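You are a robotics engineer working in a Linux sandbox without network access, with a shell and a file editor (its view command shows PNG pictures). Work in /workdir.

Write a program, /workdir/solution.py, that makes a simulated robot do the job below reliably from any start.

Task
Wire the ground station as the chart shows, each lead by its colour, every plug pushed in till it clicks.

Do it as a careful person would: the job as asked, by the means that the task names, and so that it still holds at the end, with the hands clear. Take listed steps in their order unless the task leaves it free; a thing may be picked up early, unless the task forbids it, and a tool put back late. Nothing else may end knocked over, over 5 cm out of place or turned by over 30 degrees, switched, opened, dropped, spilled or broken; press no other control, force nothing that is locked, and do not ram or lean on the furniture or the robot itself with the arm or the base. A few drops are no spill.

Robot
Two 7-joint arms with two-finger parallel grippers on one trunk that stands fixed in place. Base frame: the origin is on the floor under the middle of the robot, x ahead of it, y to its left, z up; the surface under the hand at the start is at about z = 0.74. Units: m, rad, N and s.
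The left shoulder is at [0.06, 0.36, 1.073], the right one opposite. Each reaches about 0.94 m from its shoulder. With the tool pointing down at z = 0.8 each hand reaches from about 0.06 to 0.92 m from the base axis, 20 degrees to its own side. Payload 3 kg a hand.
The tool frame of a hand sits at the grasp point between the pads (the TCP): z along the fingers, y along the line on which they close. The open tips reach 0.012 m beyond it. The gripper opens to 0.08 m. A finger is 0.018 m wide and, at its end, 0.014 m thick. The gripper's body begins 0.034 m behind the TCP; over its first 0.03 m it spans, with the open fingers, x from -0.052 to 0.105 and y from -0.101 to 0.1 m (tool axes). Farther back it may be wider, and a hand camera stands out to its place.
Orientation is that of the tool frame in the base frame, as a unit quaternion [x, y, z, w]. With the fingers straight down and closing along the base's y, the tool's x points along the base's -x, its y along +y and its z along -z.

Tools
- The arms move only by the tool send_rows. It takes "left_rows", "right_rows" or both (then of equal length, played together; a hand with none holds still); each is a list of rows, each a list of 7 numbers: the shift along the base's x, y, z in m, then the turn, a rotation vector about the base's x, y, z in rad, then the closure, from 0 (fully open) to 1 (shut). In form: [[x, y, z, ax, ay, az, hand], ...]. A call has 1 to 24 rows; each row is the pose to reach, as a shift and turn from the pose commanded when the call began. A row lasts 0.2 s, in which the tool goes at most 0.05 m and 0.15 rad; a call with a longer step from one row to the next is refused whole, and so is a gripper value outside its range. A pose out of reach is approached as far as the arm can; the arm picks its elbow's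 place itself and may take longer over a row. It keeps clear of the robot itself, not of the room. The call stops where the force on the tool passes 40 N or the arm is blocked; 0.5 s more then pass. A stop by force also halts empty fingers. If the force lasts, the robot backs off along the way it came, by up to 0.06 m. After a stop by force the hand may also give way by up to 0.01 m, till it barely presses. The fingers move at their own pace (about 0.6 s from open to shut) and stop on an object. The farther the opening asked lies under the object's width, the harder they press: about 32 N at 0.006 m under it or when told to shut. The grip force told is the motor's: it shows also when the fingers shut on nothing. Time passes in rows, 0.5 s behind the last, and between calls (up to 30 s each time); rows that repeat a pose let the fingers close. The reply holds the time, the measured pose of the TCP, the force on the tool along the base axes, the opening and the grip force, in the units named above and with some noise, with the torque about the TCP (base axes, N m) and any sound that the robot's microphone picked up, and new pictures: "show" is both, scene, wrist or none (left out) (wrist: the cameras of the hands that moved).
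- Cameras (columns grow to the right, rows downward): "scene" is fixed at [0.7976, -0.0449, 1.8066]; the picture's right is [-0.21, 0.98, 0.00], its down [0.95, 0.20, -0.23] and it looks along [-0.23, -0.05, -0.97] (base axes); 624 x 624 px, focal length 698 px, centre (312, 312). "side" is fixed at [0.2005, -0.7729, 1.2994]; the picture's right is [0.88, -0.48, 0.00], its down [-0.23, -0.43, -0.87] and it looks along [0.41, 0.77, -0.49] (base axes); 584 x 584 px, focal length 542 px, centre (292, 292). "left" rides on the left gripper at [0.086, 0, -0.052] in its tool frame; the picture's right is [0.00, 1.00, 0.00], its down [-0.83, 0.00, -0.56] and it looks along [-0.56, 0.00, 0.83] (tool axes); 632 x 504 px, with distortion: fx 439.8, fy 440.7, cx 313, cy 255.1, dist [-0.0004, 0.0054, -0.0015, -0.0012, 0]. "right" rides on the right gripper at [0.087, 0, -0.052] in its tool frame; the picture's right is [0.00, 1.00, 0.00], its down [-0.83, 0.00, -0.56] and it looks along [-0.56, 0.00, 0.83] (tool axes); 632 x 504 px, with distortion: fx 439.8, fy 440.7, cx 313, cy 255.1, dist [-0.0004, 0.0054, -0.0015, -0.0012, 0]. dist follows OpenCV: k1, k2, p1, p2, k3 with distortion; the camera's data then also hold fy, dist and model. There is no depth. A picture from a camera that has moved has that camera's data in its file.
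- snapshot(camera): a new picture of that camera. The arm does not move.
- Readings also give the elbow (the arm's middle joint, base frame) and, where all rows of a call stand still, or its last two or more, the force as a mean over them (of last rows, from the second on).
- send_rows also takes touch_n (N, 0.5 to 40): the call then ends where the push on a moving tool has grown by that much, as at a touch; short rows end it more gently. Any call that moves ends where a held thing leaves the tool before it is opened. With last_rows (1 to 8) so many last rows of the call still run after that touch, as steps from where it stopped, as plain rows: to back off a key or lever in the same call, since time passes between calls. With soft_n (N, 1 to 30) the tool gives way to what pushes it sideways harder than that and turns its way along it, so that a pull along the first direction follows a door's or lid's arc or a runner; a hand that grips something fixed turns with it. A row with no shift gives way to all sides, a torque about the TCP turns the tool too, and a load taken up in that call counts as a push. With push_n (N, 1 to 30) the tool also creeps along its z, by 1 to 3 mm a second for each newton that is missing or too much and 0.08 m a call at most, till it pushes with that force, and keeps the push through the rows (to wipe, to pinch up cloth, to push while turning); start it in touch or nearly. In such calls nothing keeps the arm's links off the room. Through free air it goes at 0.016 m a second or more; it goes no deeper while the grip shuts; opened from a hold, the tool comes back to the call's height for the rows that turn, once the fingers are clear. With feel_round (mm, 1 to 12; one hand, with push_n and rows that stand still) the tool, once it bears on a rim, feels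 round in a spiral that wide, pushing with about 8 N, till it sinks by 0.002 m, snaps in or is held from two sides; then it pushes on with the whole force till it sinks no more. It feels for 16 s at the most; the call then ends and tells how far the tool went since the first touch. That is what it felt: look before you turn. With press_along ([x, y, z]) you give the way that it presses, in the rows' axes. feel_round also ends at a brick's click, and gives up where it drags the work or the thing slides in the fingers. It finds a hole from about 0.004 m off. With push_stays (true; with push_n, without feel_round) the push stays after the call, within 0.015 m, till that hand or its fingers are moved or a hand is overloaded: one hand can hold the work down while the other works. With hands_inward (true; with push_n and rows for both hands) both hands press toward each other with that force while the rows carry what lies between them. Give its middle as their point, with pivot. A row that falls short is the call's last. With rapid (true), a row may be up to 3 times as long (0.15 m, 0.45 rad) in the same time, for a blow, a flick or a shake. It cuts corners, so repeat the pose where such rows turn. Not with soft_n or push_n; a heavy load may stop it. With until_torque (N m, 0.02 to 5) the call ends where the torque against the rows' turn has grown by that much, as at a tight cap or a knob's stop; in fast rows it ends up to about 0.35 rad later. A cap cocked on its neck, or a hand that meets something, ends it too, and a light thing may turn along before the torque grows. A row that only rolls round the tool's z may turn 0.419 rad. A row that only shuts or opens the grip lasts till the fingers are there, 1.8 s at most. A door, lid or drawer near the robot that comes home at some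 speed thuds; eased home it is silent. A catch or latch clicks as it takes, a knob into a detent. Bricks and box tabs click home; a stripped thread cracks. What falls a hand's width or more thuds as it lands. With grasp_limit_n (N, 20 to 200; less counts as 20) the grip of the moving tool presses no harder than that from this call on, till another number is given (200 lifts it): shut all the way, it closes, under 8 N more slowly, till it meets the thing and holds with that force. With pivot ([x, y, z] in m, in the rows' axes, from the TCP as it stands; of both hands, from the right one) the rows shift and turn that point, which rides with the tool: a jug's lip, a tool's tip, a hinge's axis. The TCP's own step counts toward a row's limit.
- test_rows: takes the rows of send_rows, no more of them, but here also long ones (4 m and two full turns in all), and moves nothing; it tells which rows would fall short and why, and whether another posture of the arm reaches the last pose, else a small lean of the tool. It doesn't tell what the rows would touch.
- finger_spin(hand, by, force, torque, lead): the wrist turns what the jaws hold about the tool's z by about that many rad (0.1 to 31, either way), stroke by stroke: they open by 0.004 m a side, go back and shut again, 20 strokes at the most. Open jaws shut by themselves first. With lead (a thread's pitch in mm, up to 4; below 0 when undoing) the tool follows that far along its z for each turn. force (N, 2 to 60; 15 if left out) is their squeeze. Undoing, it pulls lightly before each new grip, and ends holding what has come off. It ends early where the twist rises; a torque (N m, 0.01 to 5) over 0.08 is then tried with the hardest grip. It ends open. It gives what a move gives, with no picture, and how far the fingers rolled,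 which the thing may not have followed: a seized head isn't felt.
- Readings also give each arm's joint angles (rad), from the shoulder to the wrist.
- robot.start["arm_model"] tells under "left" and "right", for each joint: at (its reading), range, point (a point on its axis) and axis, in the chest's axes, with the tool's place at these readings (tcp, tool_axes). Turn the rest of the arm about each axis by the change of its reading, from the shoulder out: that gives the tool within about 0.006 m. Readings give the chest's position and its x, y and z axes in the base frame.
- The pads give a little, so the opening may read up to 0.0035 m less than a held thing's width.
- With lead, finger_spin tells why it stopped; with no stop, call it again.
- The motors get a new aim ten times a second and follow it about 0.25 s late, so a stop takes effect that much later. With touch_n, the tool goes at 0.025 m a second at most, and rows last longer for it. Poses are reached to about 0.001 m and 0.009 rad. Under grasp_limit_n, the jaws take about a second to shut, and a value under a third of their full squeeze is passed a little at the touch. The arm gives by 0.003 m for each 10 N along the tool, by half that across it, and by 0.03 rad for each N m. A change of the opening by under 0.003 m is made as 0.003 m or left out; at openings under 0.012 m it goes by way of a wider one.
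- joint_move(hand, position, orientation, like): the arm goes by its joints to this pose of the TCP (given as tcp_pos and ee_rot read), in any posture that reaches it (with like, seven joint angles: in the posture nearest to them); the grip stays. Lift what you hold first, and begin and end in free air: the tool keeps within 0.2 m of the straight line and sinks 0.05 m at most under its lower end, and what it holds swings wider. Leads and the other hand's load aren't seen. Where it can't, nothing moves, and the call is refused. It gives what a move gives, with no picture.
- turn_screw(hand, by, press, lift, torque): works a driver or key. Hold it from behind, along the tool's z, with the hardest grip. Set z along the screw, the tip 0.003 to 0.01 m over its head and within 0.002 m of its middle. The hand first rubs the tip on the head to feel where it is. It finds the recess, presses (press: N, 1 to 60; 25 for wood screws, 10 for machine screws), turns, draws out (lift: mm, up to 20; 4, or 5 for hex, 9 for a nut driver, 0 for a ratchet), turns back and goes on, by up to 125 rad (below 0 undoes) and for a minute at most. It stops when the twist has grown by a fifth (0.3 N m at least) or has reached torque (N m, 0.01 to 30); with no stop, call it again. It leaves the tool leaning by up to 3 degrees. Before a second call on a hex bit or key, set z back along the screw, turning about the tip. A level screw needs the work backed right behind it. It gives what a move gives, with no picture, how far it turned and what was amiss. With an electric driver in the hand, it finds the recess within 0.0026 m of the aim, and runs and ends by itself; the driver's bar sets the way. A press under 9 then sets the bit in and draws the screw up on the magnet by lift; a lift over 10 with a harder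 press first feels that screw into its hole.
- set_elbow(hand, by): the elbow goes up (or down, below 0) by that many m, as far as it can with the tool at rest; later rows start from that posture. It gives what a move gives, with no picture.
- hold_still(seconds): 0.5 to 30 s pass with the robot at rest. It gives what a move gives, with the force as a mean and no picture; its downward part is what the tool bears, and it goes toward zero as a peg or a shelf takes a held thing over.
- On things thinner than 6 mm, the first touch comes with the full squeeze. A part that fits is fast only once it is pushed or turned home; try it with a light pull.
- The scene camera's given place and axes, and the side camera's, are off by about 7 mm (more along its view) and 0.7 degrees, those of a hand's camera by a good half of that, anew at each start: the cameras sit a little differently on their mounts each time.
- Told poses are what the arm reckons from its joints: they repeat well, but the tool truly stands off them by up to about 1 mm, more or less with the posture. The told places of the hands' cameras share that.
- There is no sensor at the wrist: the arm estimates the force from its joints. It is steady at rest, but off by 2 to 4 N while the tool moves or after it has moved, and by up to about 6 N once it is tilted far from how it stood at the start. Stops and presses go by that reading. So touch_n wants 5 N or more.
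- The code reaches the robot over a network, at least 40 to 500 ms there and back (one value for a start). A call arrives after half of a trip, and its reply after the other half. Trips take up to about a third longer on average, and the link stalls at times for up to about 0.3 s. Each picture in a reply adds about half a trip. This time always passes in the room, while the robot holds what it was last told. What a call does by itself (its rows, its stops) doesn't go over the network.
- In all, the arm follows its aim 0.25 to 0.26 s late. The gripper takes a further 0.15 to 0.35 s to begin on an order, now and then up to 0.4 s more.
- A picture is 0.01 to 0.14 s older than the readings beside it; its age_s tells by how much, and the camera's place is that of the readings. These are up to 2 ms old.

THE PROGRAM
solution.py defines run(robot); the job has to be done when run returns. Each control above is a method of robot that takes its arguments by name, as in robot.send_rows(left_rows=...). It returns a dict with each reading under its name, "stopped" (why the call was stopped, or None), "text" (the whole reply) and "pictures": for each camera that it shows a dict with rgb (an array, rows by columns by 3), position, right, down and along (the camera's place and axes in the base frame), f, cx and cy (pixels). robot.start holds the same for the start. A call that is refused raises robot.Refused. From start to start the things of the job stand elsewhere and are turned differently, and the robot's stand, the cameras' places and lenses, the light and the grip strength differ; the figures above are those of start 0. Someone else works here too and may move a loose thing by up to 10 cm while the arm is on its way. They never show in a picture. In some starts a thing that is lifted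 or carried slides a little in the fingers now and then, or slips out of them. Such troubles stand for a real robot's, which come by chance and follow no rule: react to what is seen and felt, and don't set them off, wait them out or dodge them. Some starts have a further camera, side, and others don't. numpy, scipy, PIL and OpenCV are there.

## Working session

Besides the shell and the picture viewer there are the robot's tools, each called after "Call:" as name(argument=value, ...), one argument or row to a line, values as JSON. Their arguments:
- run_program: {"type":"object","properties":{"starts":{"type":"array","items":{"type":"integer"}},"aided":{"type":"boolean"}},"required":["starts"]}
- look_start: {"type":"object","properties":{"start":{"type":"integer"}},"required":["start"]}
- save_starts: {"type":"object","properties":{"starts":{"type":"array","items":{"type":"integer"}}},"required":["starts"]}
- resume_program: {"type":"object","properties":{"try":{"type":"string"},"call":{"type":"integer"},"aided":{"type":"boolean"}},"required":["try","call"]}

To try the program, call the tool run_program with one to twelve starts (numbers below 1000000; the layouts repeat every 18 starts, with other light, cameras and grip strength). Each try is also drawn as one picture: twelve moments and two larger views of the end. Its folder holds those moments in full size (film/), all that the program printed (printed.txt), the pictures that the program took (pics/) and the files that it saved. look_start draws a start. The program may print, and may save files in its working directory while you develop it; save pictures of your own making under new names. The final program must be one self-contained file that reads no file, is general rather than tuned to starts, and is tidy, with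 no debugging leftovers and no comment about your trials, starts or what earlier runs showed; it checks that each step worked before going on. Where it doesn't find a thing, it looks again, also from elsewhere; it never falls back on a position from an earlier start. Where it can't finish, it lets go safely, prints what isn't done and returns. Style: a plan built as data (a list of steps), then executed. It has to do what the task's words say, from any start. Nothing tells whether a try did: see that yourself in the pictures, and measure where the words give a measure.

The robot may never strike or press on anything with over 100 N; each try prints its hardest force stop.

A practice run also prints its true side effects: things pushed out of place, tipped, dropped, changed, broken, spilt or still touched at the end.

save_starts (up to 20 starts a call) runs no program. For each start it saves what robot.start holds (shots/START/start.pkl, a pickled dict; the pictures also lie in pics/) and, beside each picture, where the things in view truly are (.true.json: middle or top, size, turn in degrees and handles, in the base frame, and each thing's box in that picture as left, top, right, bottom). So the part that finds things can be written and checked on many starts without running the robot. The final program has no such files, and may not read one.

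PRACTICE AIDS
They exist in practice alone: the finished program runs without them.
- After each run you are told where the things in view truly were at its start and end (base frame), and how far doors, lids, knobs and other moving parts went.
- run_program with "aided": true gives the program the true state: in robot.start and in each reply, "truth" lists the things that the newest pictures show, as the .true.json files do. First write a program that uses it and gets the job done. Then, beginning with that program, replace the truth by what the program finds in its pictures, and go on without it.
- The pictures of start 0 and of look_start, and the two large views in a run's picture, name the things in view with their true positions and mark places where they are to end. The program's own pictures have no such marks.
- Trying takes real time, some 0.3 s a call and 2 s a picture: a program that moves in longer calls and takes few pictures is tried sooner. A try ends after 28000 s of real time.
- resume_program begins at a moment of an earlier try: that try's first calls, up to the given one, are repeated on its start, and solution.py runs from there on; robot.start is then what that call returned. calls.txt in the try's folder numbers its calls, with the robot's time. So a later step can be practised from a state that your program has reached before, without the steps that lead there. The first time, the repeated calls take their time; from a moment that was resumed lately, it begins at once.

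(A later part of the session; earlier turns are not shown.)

```bash
cd /workdir && ls && wc -l src/*.py solution.py && cat build.sh
```

```text
build.sh
cal.pkl
core.py
ed.py
exb.py
explore_base.py
geo.pkl
geo.py
geo2.py
held.pkl
lay.pkl
m2.py
m3.py
m4.py
m5.py
m6.py
mont.py
pics
runs
shots
solution.py
src
src_v1
src_v2
start0
t1.py
t2.py
t3.py
t4.py
tl.py
top.py
tr.py
v
vz.py
   109 src/a_base.py
   107 src/b_view.py
   159 src/c_station.py
    67 src/d_chart.py
    81 src/dev.py
   229 src/e_leads.py
    16 src/exp_survey.py
    67 src/f_raised.py
   117 src/g_grips.py
   139 src/h_order.py
   107 src/m_arms.py
   372 src/p_job.py
    53 src/z_main.py
  1607 solution.py
  3230 total
#!/bin/bash
# usage: build.sh [dev|final] [main file]
cd /workdir
cat src/[a-y]_*.py ${2:-src/z_main.py} > core.py
if [ "$1" = final ]; then cp core.py solution.py; else cat core.py src/dev.py > solution.py; fi
python3 -c "import ast;ast.parse(open('/workdir/solution.py').read())"
```

```bash
cd /workdir && cat src/a_base.py src/b_view.py src/c_station.py src/d_chart.py
```

```text
"""Wire the ground station as its chart shows.

The hand cameras are calibrated on the fingers and the sockets, the chart is
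read, and a list of steps is made from it. Each plug is then found, pulled clear
if it is hemmed in, taken from above, measured in the fingers and pushed home.

Units are m, rad, N and s. A hand pose is (x, y, z, yaw, pitch): at yaw and
pitch 0 the fingers point down, and a pitch above 0 swings them forward.
Station coordinates run into the units (u), to the left (v) and up from the
table (w), from the middle of the row of sockets.
"""
import functools
import itertools
from collections import Counter, namedtuple
from dataclasses import dataclass

import cv2
import numpy as np
from scipy.optimize import least_squares, minimize
from scipy.spatial import cKDTree
from scipy.spatial.transform import Rotation

HANDS = ("left", "right")
SIDE = {"left": 1.0, "right": -1.0}
TABLE_Z = 0.74
OPEN = 0.08
UP = np.array([0.0, 0.0, 1.0])
deg = np.radians

# The station: each unit with its colour, its ends in v and its sockets, from left to right.
Unit = namedtuple("Unit", "name colour left right sockets")
Socket = namedtuple("Socket", "name v kind")
UNITS = (
    Unit("RECEIVER", "blue", 0.2915, 0.1780, (("DC IN", 0.2625, "barrel"), ("OUT", 0.2105, "jack"))),
    Unit("RECORDER", "dark", 0.1655, 0.0075,
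         (("IN", 0.1385, "jack"), ("DC IN", 0.0865, "barrel"), ("OUT", 0.0345, "jack"))),
    Unit("POWER", "orange", -0.0040, -0.1665,
         (("12 V", -0.0335, "barrel"), ("5 V", -0.0855, "barrel"), ("9 V", -0.1375, "barrel"))),
    Unit("MONITOR", "dark", -0.1795, -0.2935, (("IN", -0.2105, "jack"), ("DC IN", -0.2625, "barrel"))),
)
SOCKETS = tuple(Socket(f"{unit.name} {name}", v, kind) for unit in UNITS for name, v, kind in unit.sockets)
SOCKET_HEIGHT = 0.042
UNIT_HEIGHT, UNIT_DEPTH = 0.078, 0.080
BOARD_HEIGHT = 0.020
# The part of the table where leads may lie, as (lowest, highest) corners in u and v.
TABLE = np.array([[-0.340, -0.590], [0.120, 0.590]])
# What stands in a hand's way, as (lowest, highest) corners: the board, the units, the aerials and the screen.
STATION_BOXES = np.array([[[-0.002, -0.323, 0.0], [0.120, 0.323, BOARD_HEIGHT]],
                          [[0.0, -0.294, 0.0], [UNIT_DEPTH, 0.292, UNIT_HEIGHT]],
                          [[0.044, 0.188, 0.0], [0.078, 0.282, 0.152]],
                          [[0.052, -0.294, 0.0], [0.085, -0.179, 0.155]]])

# The leads' colours, each with its hue and the span around it in degrees; white is told by its brightness.
HUES = {"red": (358, 14), "yellow": (48, 11), "green": (132, 40), "blue": (226, 26)}
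COLOURS = (*HUES, "white")
# A plug, from the middle of its square body: pin ahead, boot and cable behind.
PLUG_HALF_LENGTH, PLUG_HALF_WIDTH, BOOT_END = 0.014, 0.006, -0.024
PIN_LENGTH = {"barrel": 0.010, "jack": 0.014}
CABLE_RADIUS = 0.0019


class Trouble(Exception):
    """Something that a step needs can't be found or done."""


def heading(yaw):
    return np.array([np.cos(yaw), np.sin(yaw), 0.0])


def wrap(angle):
    return (angle + np.pi) % (2 * np.pi) - np.pi


def tool_axes(yaw, pitch):
    """The tool frame's axes, as columns in the base frame."""
    return Rotation.from_euler("ZY", [yaw, np.pi - pitch]).as_matrix()


def grid(*axes):
    """All points with these coordinates, as rows."""
    return np.stack(np.meshgrid(*axes, indexing="ij"), -1).reshape(-1, len(axes))


def box_skin(low, high, spacing=0.006):
    """Points all over a box's surface."""
    points = grid(*[np.linspace(a, b, int(np.ceil((b - a) / spacing)) + 1) for a, b in zip(low, high)])
    return points[(np.isclose(points, low) | np.isclose(points, high)).any(axis=1)]


@dataclass
class Frame:
    """A level frame: its origin in the base frame and its turn about the vertical."""
    origin: np.ndarray
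    yaw: float

    @property
    def axes(self):
        c, s = np.cos(self.yaw), np.sin(self.yaw)
        return np.array([[c, -s, 0.0], [s, c, 0.0], [0.0, 0.0, 1.0]])

    def to_base(self, points):
        return np.asarray(points) @ self.axes.T + self.origin

    def to_local(self, points):
        return (np.asarray(points) - self.origin) @ self.axes

    def pose(self, u, v, w, yaw=0.0, pitch=0.0):
        return np.array([*self.to_base([u, v, w]), self.yaw + yaw, pitch])


# ---------------------------------------------------------------- pictures

class View:
    """A hand camera's picture. `mount` is the camera's error: a turn and a shift in its own axes."""

    def __init__(self, reply, hand, mount):
        picture = reply["pictures"][hand]
        self.hand = hand
        self.rgb = np.asarray(picture["rgb"])[..., :3]
        self.focal = np.array([picture["f"], picture.get("fy", picture["f"])])
        self.centre = np.array([picture["cx"], picture["cy"]]) - 0.5
        self.dist = np.asarray(picture.get("dist", np.zeros(5)), float)
        told = np.column_stack([picture[name] for name in ("right", "down", "along")])
        self.told_axes = Rotation.from_matrix(told).as_matrix()
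        self.told_position = np.asarray(picture["position"], float)
        self.tcp = np.asarray(reply[f"{hand}_tcp_pos"], float)
        self.tool = Rotation.from_quat(reply[f"{hand}_ee_rot"]).as_matrix()
        self.opening = reply[f"{hand}_width"]
        self.set_mount(mount)

    def set_mount(self, mount):
        self.axes = self.told_axes @ Rotation.from_rotvec(mount[:3]).as_matrix()
        self.position = self.told_position + self.told_axes @ mount[3:]

    def from_tool(self, points):
        return np.asarray(points) @ self.tool.T + self.tcp

    def project(self, points):
        local = (np.asarray(points) - self.position) @ self.axes
        x, y = np.moveaxis(np.clip(local[..., :2] / np.maximum(local[..., 2:], 1e-3), -3, 3), -1, 0)
        k1, k2, p1, p2, k3 = self.dist
        r2 = np.minimum(x * x + y * y, 1.5)
        gain = 1 + r2 * (k1 + r2 * (k2 + r2 * k3))
        return np.stack([x * gain + 2 * p1 * x * y + p2 * (r2 + 2 * x * x),
                         y * gain + 2 * p2 * x * y + p1 * (r2 + 2 * y * y)], -1) * self.focal + self.centre

    def rays(self, pixels):
        flat = (np.asarray(pixels) - self.centre) / self.focal
        return np.concatenate([flat, np.ones_like(flat[..., :1])], -1) @ self.axes.T

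    def on_level(self, pixels, z):
        """Where the rays through these pixels come down to the height z."""
        rays = self.rays(pixels)
        return self.position + rays * (z - self.position[2]) / np.minimum(rays[..., 2:], -0.02)

    def sample(self, image, points, outside=0):
        return read(image, self.project(points), outside)

    def cover(self, solids, margin=0):
        """The pixels that these convex solids, given by points on their surfaces, would take up."""
        mask = np.zeros(self.rgb.shape[:2], np.uint8)
        for points in solids:
            rays = points - self.position
            ahead = points[rays @ self.axes[:, 2] > 0.35 * np.linalg.norm(rays, axis=1)]
            if len(ahead):
                cv2.fillConvexPoly(mask, cv2.convexHull(np.round(self.project(ahead)).astype(np.int32)), 1)
        return cv2.dilate(mask, np.ones((2 * margin + 1,) * 2, np.uint8)) > 0

    def fingers(self, margin=4):
        """The pixels that the fingers hide."""
        half = self.opening / 2
        solids = []
        for side in (1, -1):
            tip = grid([-0.009, 0.009], side * (half + np.array([0.0, 0.0135])), [-0.0065, 0.011])
            neck = grid([-0.0095, 0.0095], side * (half + np.array([0.0075, 0.018])), [-0.005])
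            root = grid([-0.011, 0.012], side * (half + np.array([0.020, 0.037])), [-0.026])
            solids += [self.from_tool(tip), self.from_tool(np.vstack([neck, root]))]
        return self.cover(solids, margin)

    def station(self, frame):
        """The pixels that the station hides."""
        return self.cover([frame.to_base(box_skin(*box, 0.015)) for box in STATION_BOXES], margin=1)

    def balanced(self):
        """The picture, smoothed and with its greys made neutral, in the range 0 to 1."""
        image = cv2.GaussianBlur(self.rgb.astype(np.float32) / 255, (0, 0), 0.7)
        pixels = image[::4, ::4].reshape(-1, 3)
        pale = pixels[np.ptp(pixels, axis=1) < 0.35 * pixels.max(axis=1)]
        grey = np.median(pale / (pale.mean(axis=1, keepdims=True) + 1e-6), axis=0) if len(pale) else 1.0
        return (image / grey).astype(np.float32)


def read(image, pixels, outside=0):
    """The image's values at these pixel positions, interpolated."""
    pixels = np.asarray(pixels, np.float32)
    count = pixels.size // 2
    padded = np.resize(pixels, (-(-count // 512), 512, 2))
    values = cv2.remap(np.asarray(image, np.float32), padded, None, cv2.INTER_LINEAR,
                       borderMode=cv2.BORDER_CONSTANT, borderValue=(outside,) * 4)
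    return values.reshape(-1, *image.shape[2:])[:count].reshape(pixels.shape[:-1] + image.shape[2:])


def hue_mask(hsv, hue, span, saturation):
    return (np.abs((hsv[..., 0] - hue + 180) % 360 - 180) < span) & (hsv[..., 1] > saturation)


def paint_masks(view):
    """The pixels that have the colours of the blue and the orange unit."""
    hsv = cv2.cvtColor(view.balanced(), cv2.COLOR_RGB2HSV)
    return {"blue": hue_mask(hsv, 220, 22, 0.35), "orange": hue_mask(hsv, 22, 11, 0.55)}


def peak_offset(before, at, after):
    """Where the parabola through three evenly spaced values peaks, from the middle one."""
    return 0.5 * (before - after) / np.minimum(before - 2 * at + after, -1e-9)


# ---------------------------------------------------------------- station and calibration

def unit_points(unit):
    """Points on a unit's top and front, and points just beside it, in station coordinates."""
    across = np.linspace(unit.right + 0.004, unit.left - 0.004, 12)
    deep = np.linspace(0.004, UNIT_DEPTH - 0.004, 7)
    inside = np.vstack([grid(deep, across, [UNIT_HEIGHT]), grid([0.0], across, [0.024, 0.032, 0.052])])
    outside = np.vstack([grid([UNIT_DEPTH + 0.005], across, [UNIT_HEIGHT]),
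                         grid([0.0], across, [BOARD_HEIGHT - 0.007]),
                         grid(deep, [unit.right - 0.007, unit.left + 0.007], [UNIT_HEIGHT])])
    return inside, outside


def find_station(views):
    """The station's frame to within about a centimetre, from its coloured units, or None."""
    painted = [unit for unit in UNITS if unit.colour != "dark"]
    masks = [paint_masks(view) for view in views]
    evidence = []
    for view, mask in zip(views, masks):
        hidden = view.fingers(margin=25)
        for unit in painted:
            image = cv2.GaussianBlur(np.where(hidden, 0, 2.0 * mask[unit.colour] - 1).astype(np.float32), (0, 0), 2)
            evidence.append((view, image, *unit_points(unit)))

    def score(guess):
        frame = Frame(np.array([guess[0], guess[1], TABLE_Z]), guess[2])
        return sum(view.sample(image, frame.to_base(inside)).mean()
                   - 0.5 * view.sample(image, frame.to_base(outside)).mean()
                   - 0.5 * np.abs(view.sample(image, frame.to_base(outside))).mean()
                   for view, image, inside, outside in evidence)

    guesses = []
    for view, mask in zip(views, masks):
        for unit in painted:
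            _, _, stats, centres = cv2.connectedComponentsWithStats(mask[unit.colour].astype(np.uint8))
            for centre in centres[1:][stats[1:, cv2.CC_STAT_AREA] > 1500]:
                spot = view.on_level(centre, TABLE_Z + UNIT_HEIGHT)
                for yaw in deg([-30, -15, 0, 15, 30]):
                    origin = Frame(spot, yaw).to_base([-0.025, -(unit.left + unit.right) / 2, 0])
                    guesses.append(np.array([origin[0], origin[1], yaw]))
    if not guesses:
        return None
    moves = np.vstack([np.zeros(3), np.diag([1, 1, 3.0]), -np.diag([1, 1, 3.0])])
    climbed = []
    for guess in sorted(guesses, key=score)[-4:]:
        for step in (0.02, 0.01, 0.005, 0.0025):
            for _ in range(12):
                better = max(guess + step * moves, key=score)
                if np.array_equal(better, guess):
                    break
                guess = better
        climbed.append(guess)
    best = max(climbed, key=score)
    return Frame(np.array([best[0], best[1], TABLE_Z]), best[2]) if score(best) > 0.8 else None


def ring_template(kind, offsets):
    """A socket's look, as weights over these offsets from its middle, and the colour mix it shows in."""
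    radius = np.hypot(*np.meshgrid(offsets, offsets))
    if kind == "jack":
        shape = np.clip(0.5 + np.minimum(radius - 0.0029, 0.0075 - radius) / 0.0008, 0, 1)
        return shape, radius < 0.0100, np.array([0.5, 0.5, -1.0])
    return np.exp(-0.5 * ((radius - 0.0037) / 0.0006) ** 2), radius < 0.0066, np.array([0.2, 0.4, 0.4])


def spot_socket(view, station, socket, reach):
    """The pixel at which an empty socket shows, within `reach` of where it is expected, or None."""
    step, half = 0.0003, 34
    count = half + int(reach / step)
    offsets = np.arange(-count, count + 1) * step
    face = station.to_base(grid([0.0], socket.v + offsets, SOCKET_HEIGHT + offsets)).reshape(len(offsets), -1, 3)
    shape, support, mix = ring_template(socket.kind, np.arange(-half, half + 1) * step)
    patch = view.sample(view.rgb @ mix, face)
    match = np.nan_to_num(cv2.matchTemplate(patch, shape.astype(np.float32), cv2.TM_CCOEFF_NORMED,
                                            mask=support.astype(np.float32)), nan=0, posinf=0, neginf=0)
    i, j = np.unravel_index(match.argmax(), match.shape)
    if match[i, j] < 0.75 or min(i, j) == 0 or max(i, j) == len(match) - 1:
        return None
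    if view.sample(view.fingers(margin=6), face[i:i + 2 * half, j:j + 2 * half], outside=1).any():
        return None
    return view.project(station.to_base([
        0.0, socket.v + offsets[i + half] + step * peak_offset(*match[i - 1:i + 2, j]),
        SOCKET_HEIGHT + offsets[j + half] + step * peak_offset(*match[i, j - 1:j + 2])]))


# The two straight borders between a finger's black pad and its white back, in tool axes
# and outward from the pad's face.
PAD_BORDERS = np.array([[[0.0088, 0.0092, -0.0035], [0.0088, 0.0092, 0.0085]],
                        [[0.0075, 0.0078, -0.0058], [-0.0065, 0.0078, -0.0058]]])


def pad_borders(view):
    """The ends of the fingers' four borders in the picture, as they are expected."""
    ends = [(PAD_BORDERS + [0, view.opening / 2, 0]) * [1, side, 1] for side in (1, -1)]
    return view.project(view.from_tool(np.concatenate(ends)))


def outward_normals(ends):
    along = ends[:, 1] - ends[:, 0]
    normals = np.column_stack([along[:, 1], -along[:, 0]]) / np.linalg.norm(along, axis=1)[:, None]
    return normals * (np.sign(normals[:, 0]) * [1, 1, -1, -1])[:, None]


def spot_pad_borders(view):
    """Points on the fingers' four borders as the picture shows them, NaN where it doesn't; None if too few do."""
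    image = np.log(cv2.GaussianBlur(view.rgb.mean(axis=2).astype(np.float32), (0, 0), 0.8) + 20)
    ends = pad_borders(view)
    normals = outward_normals(ends)[:, None]
    points = ends[:, :1] + np.linspace(0, 1, 12)[:, None] * (ends[:, 1:] - ends[:, :1])
    shifts = grid(*[np.arange(-60, 61, 1.5)] * 2)[:, None, None]
    for finger in (slice(0, 2), slice(2, 4)):
        moved = points[finger] + shifts
        rise = read(image, moved + 2.5 * normals[finger], np.nan) - read(image, moved - 2.5 * normals[finger], np.nan)
        points[finger] += shifts[np.nansum(np.minimum(rise, 0.9), axis=(1, 2)).argmax()]
    steps = np.arange(-5, 5.1, 0.5)
    profile = np.exp(read(image, points[:, :, None] + steps[:, None] * normals[:, :, None], np.nan))
    rise = profile[..., 2:] - profile[..., :-2]
    weight = np.maximum(rise - 0.4 * rise.max(axis=2, keepdims=True), 1e-6)
    points += ((weight @ steps[1:-1]) / weight.sum(axis=2))[..., None] * normals
    clear = profile[..., -1] > 1.35 * profile[..., 0]
    return np.where(clear[..., None], points, np.nan) if clear[::2].sum(axis=1).min() >= 9 else None


def border_misses(view, points):
    ends = pad_borders(view)
    return np.nan_to_num(((points - ends[:, :1]) * outward_normals(ends)[:, None]).sum(axis=2).ravel())


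def calibrate(views, station):
    """Fit one camera's mount, and the station as that arm reckons it, to its pictures of sockets and fingers."""
    borders = [(view, points) for view in views if (points := spot_pad_borders(view)) is not None]
    centres = np.array([[0.0, socket.v, SOCKET_HEIGHT] for socket in SOCKETS])
    prior = np.array([0, 0, 0, 0, 0, 0, *station.origin, station.yaw])
    spread = np.array([0.008, 0.008, 0.008, 0.005, 0.005, 0.005, 0.02, 0.02, 0.0008, 0.03])

    def apply(change):
        values = prior + spread * change
        for view in views:
            view.set_mount(values[:6])
        return values[:6], Frame(values[6:9], values[9])

    def misses(change, sightings):
        _, frame = apply(change)
        return np.concatenate([change] + [0.7 * border_misses(view, points) for view, points in borders]
                              + [1.2 * (view.project(frame.to_base(centres[i])) - pixel)
                                 for view, i, pixel in sightings])

    change, sightings = np.zeros(len(prior)), []
    for reach in (0.016, 0.004, 0.002, None):
        change = least_squares(misses, change, loss="soft_l1", args=(sightings,)).x
        mount, frame = apply(change)
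        if reach:
            sightings = [(view, i, pixel) for view in views for i, socket in enumerate(SOCKETS)
                         if (pixel := spot_socket(view, frame, socket, reach)) is not None]
    good = [i for view, i, pixel in sightings
            if np.linalg.norm(view.project(frame.to_base(centres[i])) - pixel) < 3]
    return (mount, frame) if len(good) >= 10 and len(set(good)) >= 5 and len(borders) >= 2 else None


# ---------------------------------------------------------------- chart

def chart_blocks(view, station, hsv):
    """The chart's unit blocks that show whole, each as its colour and its corners (lower two first, left first)."""
    paper = cv2.dilate(hsv[..., 2], np.ones((61, 61), np.uint8))
    ink = (hsv[..., 2] < 0.74 * paper) | (hsv[..., 1] > 0.35)
    _, labels, stats, _ = cv2.connectedComponentsWithStats((~ink).astype(np.uint8), connectivity=4)
    ink |= (stats[:, cv2.CC_STAT_AREA] < 350)[labels]
    hidden = view.fingers() | view.station(station)
    hidden[[0, -1]] = hidden[:, [0, -1]] = True
    solid = cv2.morphologyEx((ink & ~hidden).astype(np.uint8), cv2.MORPH_OPEN, np.ones((15, 15), np.uint8))
    near_hidden = cv2.dilate(hidden.astype(np.uint8), np.ones((5, 5), np.uint8))
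    for contour in cv2.findContours(solid, cv2.RETR_EXTERNAL, cv2.CHAIN_APPROX_NONE)[0]:
        if not 1500 < cv2.contourArea(contour) < 25000 or read(near_hidden, contour[:, 0]).any():
            continue
        box = cv2.boxPoints(cv2.minAreaRect(contour))
        # The hand cameras' pictures stand on their heads: columns grow to the left, rows upward.
        corners = box[(box @ np.array([[1, -1], [-1, -1], [1, 1], [-1, 1]]).T).argmax(axis=0)]
        weights = grid(*[np.linspace(0.05, 0.95, 12)] * 2)
        hue, saturation, _ = np.median(read(hsv, np.round(block_points(corners, weights))), axis=0)
        yield "dark" if saturation < 0.4 else "blue" if 190 < hue < 250 else "orange", corners


def block_points(corners, places):
    """Pixels for places given as shares of a block's width and height, from its lower left corner."""
    x, y = places[..., :1], places[..., 1:]
    return (corners[0] * (1 - x) + corners[1] * x) * (1 - y) + (corners[2] * (1 - x) + corners[3] * x) * y


def wires_below(image, corners, count):
    """The colours of `count` evenly spaced wires that leave a block at its foot, or None."""
    colours = []
    for port in range(count):
        places = grid((port + np.linspace(0.05, 0.95, 46)) / count, np.linspace(-0.24, -0.10, 6)).reshape(46, 6, 2)
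        strip = read(image, block_points(corners, places)).mean(axis=1)
        hsv = cv2.cvtColor(strip[None], cv2.COLOR_RGB2HSV)[0]
        shade = strip.mean(axis=1) / np.median(strip.mean(axis=1))
        marked = np.flatnonzero((shade < 0.88) | (hsv[:, 1] > 0.35))
        if len(marked) < 2 or marked[0] < 8 or marked[-1] > 37 or marked[-1] - marked[0] < 4:
            return None
        counts = {colour: hue_mask(hsv, hue, span + 8, 0.35).sum() for colour, (hue, span) in HUES.items()}
        colour = max(counts, key=counts.get)
        if counts[colour] < 3:
            colour = "white"
            if shade[marked[0]:marked[-1]].max() < 0.9:
                return None
        colours.append(colour)
    return tuple(colours)


def read_chart(views, station):
    """The lead colour that the chart gives each socket, or None if it can't be read in full."""
    readings = {unit: [] for unit in UNITS}
    for view in views:
        image = view.balanced()
        for colour, corners in chart_blocks(view, station, cv2.cvtColor(image, cv2.COLOR_RGB2HSV)):
            for unit in UNITS:
                if unit.colour == colour and (wires := wires_below(image, corners, len(unit.sockets))):
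                    readings[unit].append(wires)
    if not all(readings.values()):
        return None
    colours = [colour for found in readings.values() for colour in max(found, key=found.count)]
    wiring = dict(zip(SOCKETS, colours))
    kinds = [[socket.kind for socket in SOCKETS if wiring[socket] == colour] for colour in set(colours)]
    return wiring if all(len(pair) == 2 and pair[0] == pair[1] for pair in kinds) else None
```

```bash
cd /workdir && cat src/e_leads.py src/f_raised.py src/g_grips.py
```

```text
# ---------------------------------------------------------------- leads

class Sight:
    """A view, with the pixels that each lead takes up and those where no loose lead could be seen."""

    def __init__(self, view, station, filled):
        self.view = view
        image = view.balanced()
        hsv = cv2.cvtColor(image, cv2.COLOR_RGB2HSV)
        pixels = np.stack(np.meshgrid(*map(np.arange, image.shape[1::-1])), -1)
        spots = station.to_local(view.on_level(pixels, station.origin[2]))[..., :2]
        seated = [place(seat(station, socket), 1.25 * part) for socket in filled for part in PLUG_PARTS[:2]]
        self.hidden = (view.fingers(margin=2) | ((spots < TABLE[0]) | (spots > TABLE[1])).any(axis=2)
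                       | view.station(station) | view.cover(seated, margin=1))
        self.masks = {colour: half_level(np.ptp(image, axis=2) * hue_mask(hsv, hue, span, 0.3), 0.07, 0.5)
                      for colour, (hue, span) in HUES.items()}
        level, pale = image.min(axis=2), hsv[..., 1] < 0.22
        table = backdrop(level, pale & ~self.hidden & ~view.fingers(margin=10))
        self.masks["white"] = half_level((level / table - 1) * pale, 0.18, 0.3)
        self.leads = np.any(list(self.masks.values()), axis=0) & ~self.hidden
        self.pieces = {colour: stretches(mask & ~self.hidden) for colour, mask in self.masks.items()}
        self.plugs = functools.cache(lambda colour: find_plugs(self, colour, station))

    def lies_over(self, upper, lower):
        """Whether one lead cuts another in two somewhere."""
        own = self.pieces[lower] > 0
        near = cv2.dilate(own.astype(np.uint8), np.ones((35, 35), np.uint8))
        bridge = cv2.dilate((self.pieces[upper] > 0).astype(np.uint8), np.ones((7, 7), np.uint8)) & near
        _, joined = cv2.connectedComponents(bridge | own)
        return len(np.unique(joined[own])) < len(np.unique(self.pieces[lower][own]))

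    def evidence(self, colour):
        """Per pixel: 1 where this lead shows, -1 where the bare table does, else 0."""
        return np.where(self.hidden, 0, np.where(self.masks[colour], 1, self.leads - 1.0)).astype(np.float32)


def stretches(mask):
    """A picture in which each sizeable part of a mask has a number of its own, and the rest is 0."""
    _, labels, stats, _ = cv2.connectedComponentsWithStats(mask.astype(np.uint8))
    return np.where(stats[labels, cv2.CC_STAT_AREA] > 40, labels, 0)


def backdrop(level, usable):
    """The usual level around each pixel, from the usable pixels alone."""
    small, weight = level[::4, ::4], usable[::4, ::4].astype(np.float32) + 1e-4
    filling = cv2.GaussianBlur(small * weight, (0, 0), 10) / cv2.GaussianBlur(weight, (0, 0), 10)
    median = cv2.medianBlur(np.clip(255 * np.where(weight > 0.5, small, filling), 1, 255).astype(np.uint8), 41)
    return cv2.resize(median.astype(np.float32) / 255, level.shape[::-1])


def half_level(strength, least, share):
    """The pixels of a blurred patch that reach about half of its strength."""
    strength = strength.astype(np.float32)
    return (strength > least) & (strength > share * cv2.dilate(strength, np.ones((7, 7), np.uint8)))


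def place(plug, points):
    """Base coordinates of points on a plug, whose pose is (x, y, z, yaw, pitch) with the pin up for pitch > 0."""
    return np.asarray(points) @ Rotation.from_euler("ZY", [plug[3], -plug[4]]).as_matrix().T + plug[:3]


def plug_parts():
    """The body, the boot and the cable's first stretch, each as the points that span it."""
    rounding, turns = 0.0025, np.arange(16) * np.pi / 8
    a, b = grid(turns[:5], turns[:5]).T
    corner = (np.array([PLUG_HALF_LENGTH, PLUG_HALF_WIDTH, PLUG_HALF_WIDTH])
              + rounding * (np.column_stack([np.sin(a), np.cos(a) * np.cos(b), np.cos(a) * np.sin(b)]) - 1))
    body = (corner * grid(*[[-1, 1]] * 3)[:, None]).reshape(-1, 3)

    def ring(x, radius):
        return np.column_stack([np.full(16, x), radius * np.cos(turns), radius * np.sin(turns)])

    return (body, np.vstack([ring(-PLUG_HALF_LENGTH, 0.0047), ring(BOOT_END, 0.0031)]),
            np.vstack([ring(BOOT_END, CABLE_RADIUS), ring(BOOT_END - 0.012, CABLE_RADIUS)]))


PLUG_PARTS = plug_parts()


def plug_outline(view, plug):
    """The points of body and boot that make the plug's outline in a view."""
    solids = [place(plug, part) for part in PLUG_PARTS]
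    outline = []
    for index, count in enumerate((90, 60)):
        pixels = view.project(solids[index]).astype(np.float32)
        loop = cv2.convexHull(pixels, returnPoints=False)[:, 0]
        loop = np.append(loop, loop[0])
        run = np.append(0, np.cumsum(np.linalg.norm(np.diff(pixels[loop], axis=0), axis=1)))
        points = np.column_stack([np.interp(np.linspace(0, run[-1], count), run, coordinate)
                                  for coordinate in PLUG_PARTS[index][loop].T])
        inner = view.sample(view.cover(solids[:index] + solids[index + 1:]), place(plug, points))
        outline.append(points[inner < 0.5])
    return np.vstack(outline)


def fit_plug(sight, colour, guess, spread):
    """The plug's pose near a guess, and the share of its outline that the picture bears out."""
    view, own = sight.view, sight.masks[colour].astype(np.uint8)
    depth = cv2.distanceTransform(own, cv2.DIST_L2, 5) - cv2.distanceTransform(1 - own, cv2.DIST_L2, 5) + 0.5 - own
    depth = cv2.GaussianBlur(depth.astype(np.float32), (0, 0), 0.8)
    doubtful = cv2.dilate((sight.leads & (own == 0)).astype(np.uint8), np.ones((5, 5), np.uint8))
    millimetre = 0.001 * view.focal[0] / np.linalg.norm(guess[:3] - view.position)
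    # The sixth unknown is the width that blur adds to the outline.
    steps = np.diag(np.append(np.array([0.0003, 0.0003, 0.0003, 0.02, 0.02]) / spread, 1.0))
    change = np.zeros(6)

    def misses(change):
        return view.sample(depth, place(guess + spread * change[:5], points), outside=-20) - 0.3 * change[5]

    def residuals(change):
        miss = misses(change) / (0.5 + tolerance * millimetre)
        return np.append(0.8 * np.sign(miss) * np.sqrt(np.log1p(miss ** 2)), change)

    def slopes(change):
        return np.column_stack([(residuals(change + step) - residuals(change - step)) / (2 * step.max())
                                for step in steps])

    for tolerance in (1.5, 0.6, 0.2):
        plug = guess + spread * change[:5]
        outline = plug_outline(view, plug)
        points = outline[view.sample(doubtful, place(plug, outline), outside=1) == 0]
        if len(points) < 20:
            return plug, 0.0
        change = least_squares(residuals, change, slopes, max_nfev=10).x
    close = np.abs(misses(change)) < 0.8 + 0.3 * millimetre
    return guess + spread * change[:5], close.sum() / (0.5 * (len(points) + len(outline)))


LYING = np.array([0.01, 0.01, 0.001, 0.3, 0.04])
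# Points on a plug and around it, with what it counts for that they show its colour.
PLUG_PATTERN = ((grid(np.linspace(-0.010, 0.010, 6), [-0.0045, -0.003, 0.003, 0.0045], [0.0]), 1.0),
                (grid(np.linspace(-0.042, -0.016, 10), [0.0], [-0.001]), 0.5),
                (grid(np.linspace(-0.012, 0.012, 6), [-0.0125, 0.0125], [0.0]), -0.4),
                (grid(np.linspace(-0.040, -0.022, 5), [-0.008, 0.008], [0.0]), -0.3),
                (grid(np.linspace(0.021, 0.033, 4), [-0.005, -0.002, 0.002, 0.005], [0.0]), -0.4))


def find_plugs(sight, colour, station):
    """The loose plugs of a colour in a sight, each with a measure of how sure it is."""
    view, evidence = sight.view, sight.evidence(colour)
    own = np.maximum(evidence, 0)
    spots = grid(*[np.arange(*ends, 0.002) for ends in TABLE.T], [PLUG_HALF_WIDTH])
    spots = station.to_base(spots[(spots[:, 0] < -PLUG_HALF_WIDTH) | (np.abs(spots[:, 1]) > STATION_BOXES[0, 1, 1])])
    spots = spots[view.sample(evidence, spots, outside=-1) > -0.5]
    if len(spots):
        spots = spots[view.sample(own, spots[:, None] + grid(*[[-0.004, 0, 0.004]] * 2, [0])).mean(axis=1) > 0.4]
    if not len(spots):
        return []
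    yaws = deg(np.arange(-180, 180, 10))
    scores = np.zeros((len(spots), len(yaws)))
    for points, weight in PLUG_PATTERN:
        turned = np.array([place(np.array([0, 0, 0, yaw, 0]), points) for yaw in yaws])
        scores += weight * view.sample(evidence if weight > 0 else 2 * own, spots[:, None, None] + turned).mean(axis=2)
    found = []
    while scores.max() > 0.6 and len(found) < 5:
        spot, yaw = np.unravel_index(scores.argmax(), scores.shape)
        plug, seen = fit_plug(sight, colour, np.array([*spots[spot], yaws[yaw], 0.0]), LYING)
        found.append((plug, seen * scores.max() / 1.5))
        for along in (0.004, -0.006, -0.016):
            scores[np.linalg.norm(spots - place(plug, [along, 0, 0]), axis=1) < 0.009] = -1
        scores[np.linalg.norm(spots - spots[spot], axis=1) < 0.006] = -1
    return distinct([(plug, sure) for plug, sure in found if sure > 0.3])


def distinct(found):
    """The surest of each group of findings that lie in one place, the surest first."""
    kept = []
    for plug, sure in sorted(found, key=lambda finding: -finding[1]):
        if all(np.linalg.norm(plug[:2] - other[:2]) > 0.011 for other, _ in kept):
            kept.append((plug, sure))
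    return kept


class Scene:
    """What several sights show of the leads. Where they differ, the first is believed."""

    def __init__(self, sights, station):
        self.sights, self.station = sights, station

    def plugs(self, colour):
        return distinct([finding for sight in self.sights for finding in sight.plugs(colour)])

    def course(self, colour):
        """Points along a lead, as (u, v)."""
        points = [sight.view.on_level(np.argwhere(sight.pieces[colour])[:, ::-1], self.station.origin[2] + 0.003)
                  for sight in self.sights]
        return np.unique(np.round(self.station.to_local(np.vstack(points))[:, :2] / 0.006), axis=0) * 0.006

    def lies_over(self, upper, lower):
        return any(sight.lies_over(upper, lower) for sight in self.sights)

    def tail(self, colour, plug):
        """The cable behind a plug, for as far as it can be followed, as poses that face the plug."""
        images = [(sight.view, sight.evidence(colour), sight.hidden) for sight in self.sights[::-1]]
        stride, bends = 0.008, grid(np.linspace(-0.3, 0.3, 9), np.linspace(-0.16, 0.16, 9))
        poses = [np.array([*place(plug, [BOOT_END, 0, 0])[:2], self.station.origin[2] + 0.003, plug[3], 0.0])]
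        while len(poses) < 20:
            yaws = poses[-1][3] + bends[:, :1] + bends[:, 1:] * np.arange(8)
            ways = np.stack([np.cos(yaws), np.sin(yaws), 0 * yaws], -1)
            line = poses[-1][:3] - stride / 2 * np.cumsum(ways, axis=1)
            points = line + np.array([-0.0012, 0, 0.0012])[:, None, None, None] * np.cross(UP, ways)
            support = np.zeros(points.shape[:-1])
            for view, evidence, hidden in images:
                support = np.where(view.sample(hidden, points, outside=1) > 0, support, view.sample(evidence, points))
            score = support.mean(axis=0) @ np.linspace(1.5, 0.5, 8) / 8 - np.abs(bends) @ [0.3, 0.6]
            best = score.argmax()
            if score[best] < -0.15:
                break
            poses.append(np.array([*line[best, 1], yaws[best, 2], 0.0]))
        return poses[1:]

    def clutter(self, colour, plug, tail):
        """A test that tells of points whether every sight has a lead there, other than this plug and its tail."""
        stretch = grid([-0.006, 0.010], [-0.003, 0.003], [-0.002, 0.005])
        own = [place(plug, 1.1 * part) for part in PLUG_PARTS] + [place(pose, stretch) for pose in tail]
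        images = []
        for sight in self.sights:
            others = sight.leads & ~(sight.view.cover(own, margin=3) & sight.masks[colour])
            others = cv2.morphologyEx(others.astype(np.uint8), cv2.MORPH_OPEN, np.ones((2, 2), np.uint8))
            images.append((sight.view, np.where(sight.hidden, 0.5, cv2.dilate(others, np.ones((3, 3), np.uint8)))
                           .astype(np.float32)))

        def taken(points):
            seen = np.array([view.sample(image, points, outside=0.5) for view, image in images])
            return (seen.min(axis=0) > 0.45) & (seen.max(axis=0) > 0.55)

        return taken


# ---------------------------------------------------------------- plugs off the table

# How far a plug is likely to be from where it is expected, in the fingers and in a socket.
HELD = np.array([0.002, 0.0007, 0.002, 0.04, 0.1])
SEATED = np.array([0.002, 0.0007, 0.0, 0.03, 0.0])
WELL_SEEN = 0.045


def slopes_of(image, blur):
    """An image's rise along its columns and rows."""
    return np.stack(np.gradient(cv2.GaussianBlur(image.astype(np.float32), (0, 0), blur))[::-1], -1)


def plug_edges(view, plug):
    """Points on a plug's edges as seen from behind, each with the way to its brighter side in the picture."""
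    points = [plug_outline(view, plug)]
    shape = view.cover([place(plug, part) for part in PLUG_PARTS[:2]])
    ways = [view.sample(slopes_of(shape, 2), place(plug, points[0]))]
    # The boot's side is darker than the faces that look backward at its two ends.
    for ring, outward in ((PLUG_PARTS[1][:9], 1), (PLUG_PARTS[1][16:25], -1)):
        points.append(np.column_stack([np.interp(np.linspace(0.5, 7.5, 22), range(9), axis) for axis in ring.T]))
        pixels = view.project(place(plug, points[-1]))
        across = np.gradient(pixels, axis=0)[:, ::-1] * [1, -1]
        ways.append(outward * across * np.sign(((pixels - pixels[[0, -1]].mean(axis=0)) * across).sum(axis=1))[:, None])
    ways = np.vstack(ways)
    return np.vstack(points), ways / np.maximum(np.linalg.norm(ways, axis=1), 1e-9)[:, None]


def fit_raised_plug(view, colour, guess, spread):
    """The pose of a plug that is held or stands in a socket, and how well the picture's edges bear it out."""
    image = view.balanced()
    if colour == "white":
        strength = image.min(axis=2)
    else:
        hue, span = HUES[colour]
        strength = np.ptp(image, axis=2) * hue_mask(cv2.cvtColor(image, cv2.COLOR_RGB2HSV), hue, span + 8, 0.15)
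    scale = cv2.GaussianBlur(cv2.dilate(strength, np.ones((15, 15), np.uint8)), (0, 0), 4)[..., None] + 0.05
    coarse, fine = (blur * slopes_of(strength, blur) / scale for blur in (2.0, 1.0))

    def pose(change):
        return np.array([*place(guess, spread[:3] * change[:3]), *(guess + spread * change)[3:]])

    def doubt(change):
        return 0.0012 * np.log1p(change ** 2).sum(axis=-1)

    def misfit(change, points, ways):
        return doubt(change) - (view.sample(fine, place(pose(change), points)) * ways).sum(axis=1).mean()

    starts = []
    for tilt in np.arange(-5, 5.1, 0.5):
        changes = grid(np.arange(-5, 5.1), [-1, 0, 1], np.arange(-5, 5.1, 0.5), [0], [tilt])
        tilted = pose(np.array([0, 0, 0, 0, tilt]))
        points, ways = plug_edges(view, tilted)
        moved = place(tilted, points) + place(guess, spread[:3] * changes[:, None, :3]) - guess[:3]
        scores = (view.sample(coarse, moved) * ways).sum(axis=2).mean(axis=1) - doubt(changes)
        starts.append((scores.max(), changes[scores.argmax()]))
    fits = []
    for _, change in sorted(starts, key=lambda start: -start[0])[:3]:
        for _ in range(2):
            fit = minimize(misfit, change, plug_edges(view, pose(change)), "Nelder-Mead",
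                           options={"initial_simplex": change + 0.3 * np.eye(6, 5, -1), "xatol": 0.01})
            change = fit.x
        fits.append(fit)
    best = min(fits, key=lambda fit: fit.fun)
    return pose(best.x), doubt(best.x) - best.fun


# ---------------------------------------------------------------- reach, room and grips

# The hand in its tool frame: the nearly shut fingers and their roots, the body, the flange and the camera.
HAND_SKIN = np.vstack([box_skin([-0.009, -0.030, -0.008], [0.009, 0.030, 0.012]),
                       box_skin([-0.011, -0.046, -0.036], [0.011, 0.046, -0.016]),
                       box_skin([-0.022, -0.101, -0.050], [0.022, 0.101, -0.035]),
                       box_skin([-0.032, -0.104, -0.100], [0.032, 0.104, -0.050]),
                       box_skin([-0.052, -0.045, -0.130], [0.045, 0.045, -0.043], 0.009),
                       box_skin([0.062, -0.022, -0.085], [0.106, 0.022, -0.034])])
FINGER_TIP = 0.012
GRIP_OPENING = 0.024
SHOULDERS = {hand: np.array([0.06, 0.36 * SIDE[hand], 1.073]) for hand in HANDS}
LONGEST_STRETCH = 0.70
PARKED = {hand: np.array([0.42, 0.50 * SIDE[hand], 1.10, 0.0, deg(-10)]) for hand in HANDS}

# `offset` is how far behind the middle of the plug's body the lead is held. The shut fingers come down at `entry`,
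# which lies beside `pose` where a raised cable has to be pushed away first. A direct grip can go on to the socket.
Grip = namedtuple("Grip", "cost hand plug offset pose entry opening direct crowded")


def stretch(hand, pose):
    """How far the wrist has to be from the shoulder for a pose; infinite if the hand can't be turned so."""
    wrist = pose[:3] - 0.207 * tool_axes(*pose[3:])[:, 2] - SHOULDERS[hand]
    twist = SIDE[hand] * (pose[3] - np.arctan2(wrist[1], wrist[0]))
    if not deg(-195) < twist < deg(97) or SIDE[hand] * pose[1] < -0.22:
        return np.inf
    return np.hypot(np.hypot(*wrist[:2]) - 0.088, wrist[2])


def turn_for(hand, yaw):
    """The same heading, as the yaw that suits a hand's wrist."""
    return wrap(yaw + SIDE[hand] * deg(30)) - SIDE[hand] * deg(30)


def strain(hand, pose):
    """A cost for the stretch that a pose takes; infinite if it is out of reach."""
    length = stretch(hand, pose)
    return np.inf if length > LONGEST_STRETCH else 3 * max(length - 0.6, 0) + max(0.1 - SIDE[hand] * pose[1], 0)


def clearance(station, boxes, pose):
    """The gap between the hand and the nearest of these boxes."""
    points = station.to_local(HAND_SKIN @ tool_axes(*pose[3:]).T + pose[:3])
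    points = points[points[:, 0] > boxes[:, 0, 0].min() - 0.01, None]
    return np.maximum(boxes[:, 0] - points, points - boxes[:, 1]).max(axis=2).min(initial=0.01)


def obstacles(filled):
    """The station's boxes, with those of the plugs in these sockets and of their cables' stiff beginnings."""
    return np.array([*STATION_BOXES, *[[[-length, socket.v - half, 0.0], [0.0, socket.v + half, SOCKET_HEIGHT + half]]
                                       for socket in filled for length, half in ((0.040, 0.006), (0.056, 0.002))]])


def seat(station, socket, depth=0.0):
    """A plug's pose on a socket's axis: home, or this far short of that."""
    return station.pose(-PLUG_HALF_LENGTH - depth, socket.v, SOCKET_HEIGHT)


def raised(pose, height):
    return pose + [0, 0, height, 0, 0]


def moved(pose, forward, left=0.0):
    """A pose shifted along and across its own heading."""
    return pose + [*(forward * heading(pose[3]) + left * heading(pose[3] + np.pi / 2)), 0, 0]


def grip_poses(station, plug, tail):
    """Ways to take a lead by a plug or its tail, as (cost, offset, hand pose, opening, whether it faces the pin)."""
    on_body = ((0.0025, 0.0), (0.0055, 0.3)), (0, 18, -18), GRIP_OPENING
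    on_tail = ((0.0008, 0.0),), (0, 18, -18, 36, -36), 0.016
    places = [(cost, offset, moved(plug, -offset), *on_body) for offset, cost in ((0.002, 0), (0.007, 0.2), (0.012, 0.6))]
    places += [(2.6 + 0.08 * index, 0.032 + 0.008 * index, tail[index], *on_tail) for index in range(1, len(tail) - 1)]
    for cost, offset, spot, heights, skews, opening in places:
        for (tip, tip_cost), skew, pitch, flip in itertools.product(heights, deg(skews), deg([3, 11]), (0, np.pi)):
            z = station.origin[2] + tip + FINGER_TIP * np.cos(pitch) + 0.009 * np.sin(pitch)
            pose = np.array([*spot[:2], z, wrap(spot[3] + skew + flip), pitch])
            yield (cost + tip_cost + 2.3 * (abs(skew) + pitch), offset, pose, opening + 0.016 * abs(np.tan(skew)),
                   offset < PLUG_HALF_LENGTH and not flip)


def crowding(taken, station, grip):
    """Poses to come down at, each with a cost for other cables that would get between the fingers or under them."""
    floor, half = station.origin[2], grip.opening / 2
    tip = grip.pose[2] - FINGER_TIP - floor
    hover = 0.0155 if grip.offset < 0.045 else 0.009
    along = np.linspace(-0.011, 0.011, 8)

    def share(at, across, heights):
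        points = Frame(np.array([*at[:2], floor]), at[3]).to_base(grid(along, across, heights))
        return taken(points.reshape(-1, len(heights), 3)).any(axis=1).mean()

    between = np.linspace(-half - 0.001, half + 0.001, 10)
    under = np.outer([-1, 1], half + np.linspace(0.002, 0.015, 5)).ravel()
    low = (30 * share(grip.pose, between, [tip + 0.003, hover - 0.002])
           + (40 if tip < 0.004 else 6) * share(grip.pose, under, [max(tip + 0.002, 0.0028)]))
    for aside in (0.0, 0.010, -0.010, 0.020, -0.020, 0.028, -0.028):
        entry = raised(moved(grip.pose, 0, aside), hover - tip)
        high = 20 * share(entry, np.linspace(-0.016, 0.016, 12), np.arange(hover + 0.002, 0.046, 0.004))
        yield low + high + 25 * abs(aside), entry


def held_plug(grip, pose):
    """Where a plug that was taken by its body is, with the hand at this pose, if it hasn't slipped."""
    hand = np.array([*pose[:4], pose[4] - grip.pose[4] + grip.plug[4]])
    return np.array([*place(hand, [grip.offset, 0, grip.plug[2] - grip.pose[2]]), *hand[3:]])


def hand_pose_for(pose, plug, goal):
    """The hand pose that brings a held plug to a level goal. A slight tilt stays, with the pin's tip on line."""
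    turned = pose + [0, 0, 0, wrap(goal[3] - pose[3]), -np.sign(plug[4]) * max(abs(plug[4]) - deg(1), 0)]
    tip = [PLUG_HALF_LENGTH + 0.012, 0, 0]
    held = (place(plug, tip) - pose[:3]) @ tool_axes(*pose[3:])
    turned[:3] = place(goal, tip) - tool_axes(*turned[3:]) @ held
    return turned
```

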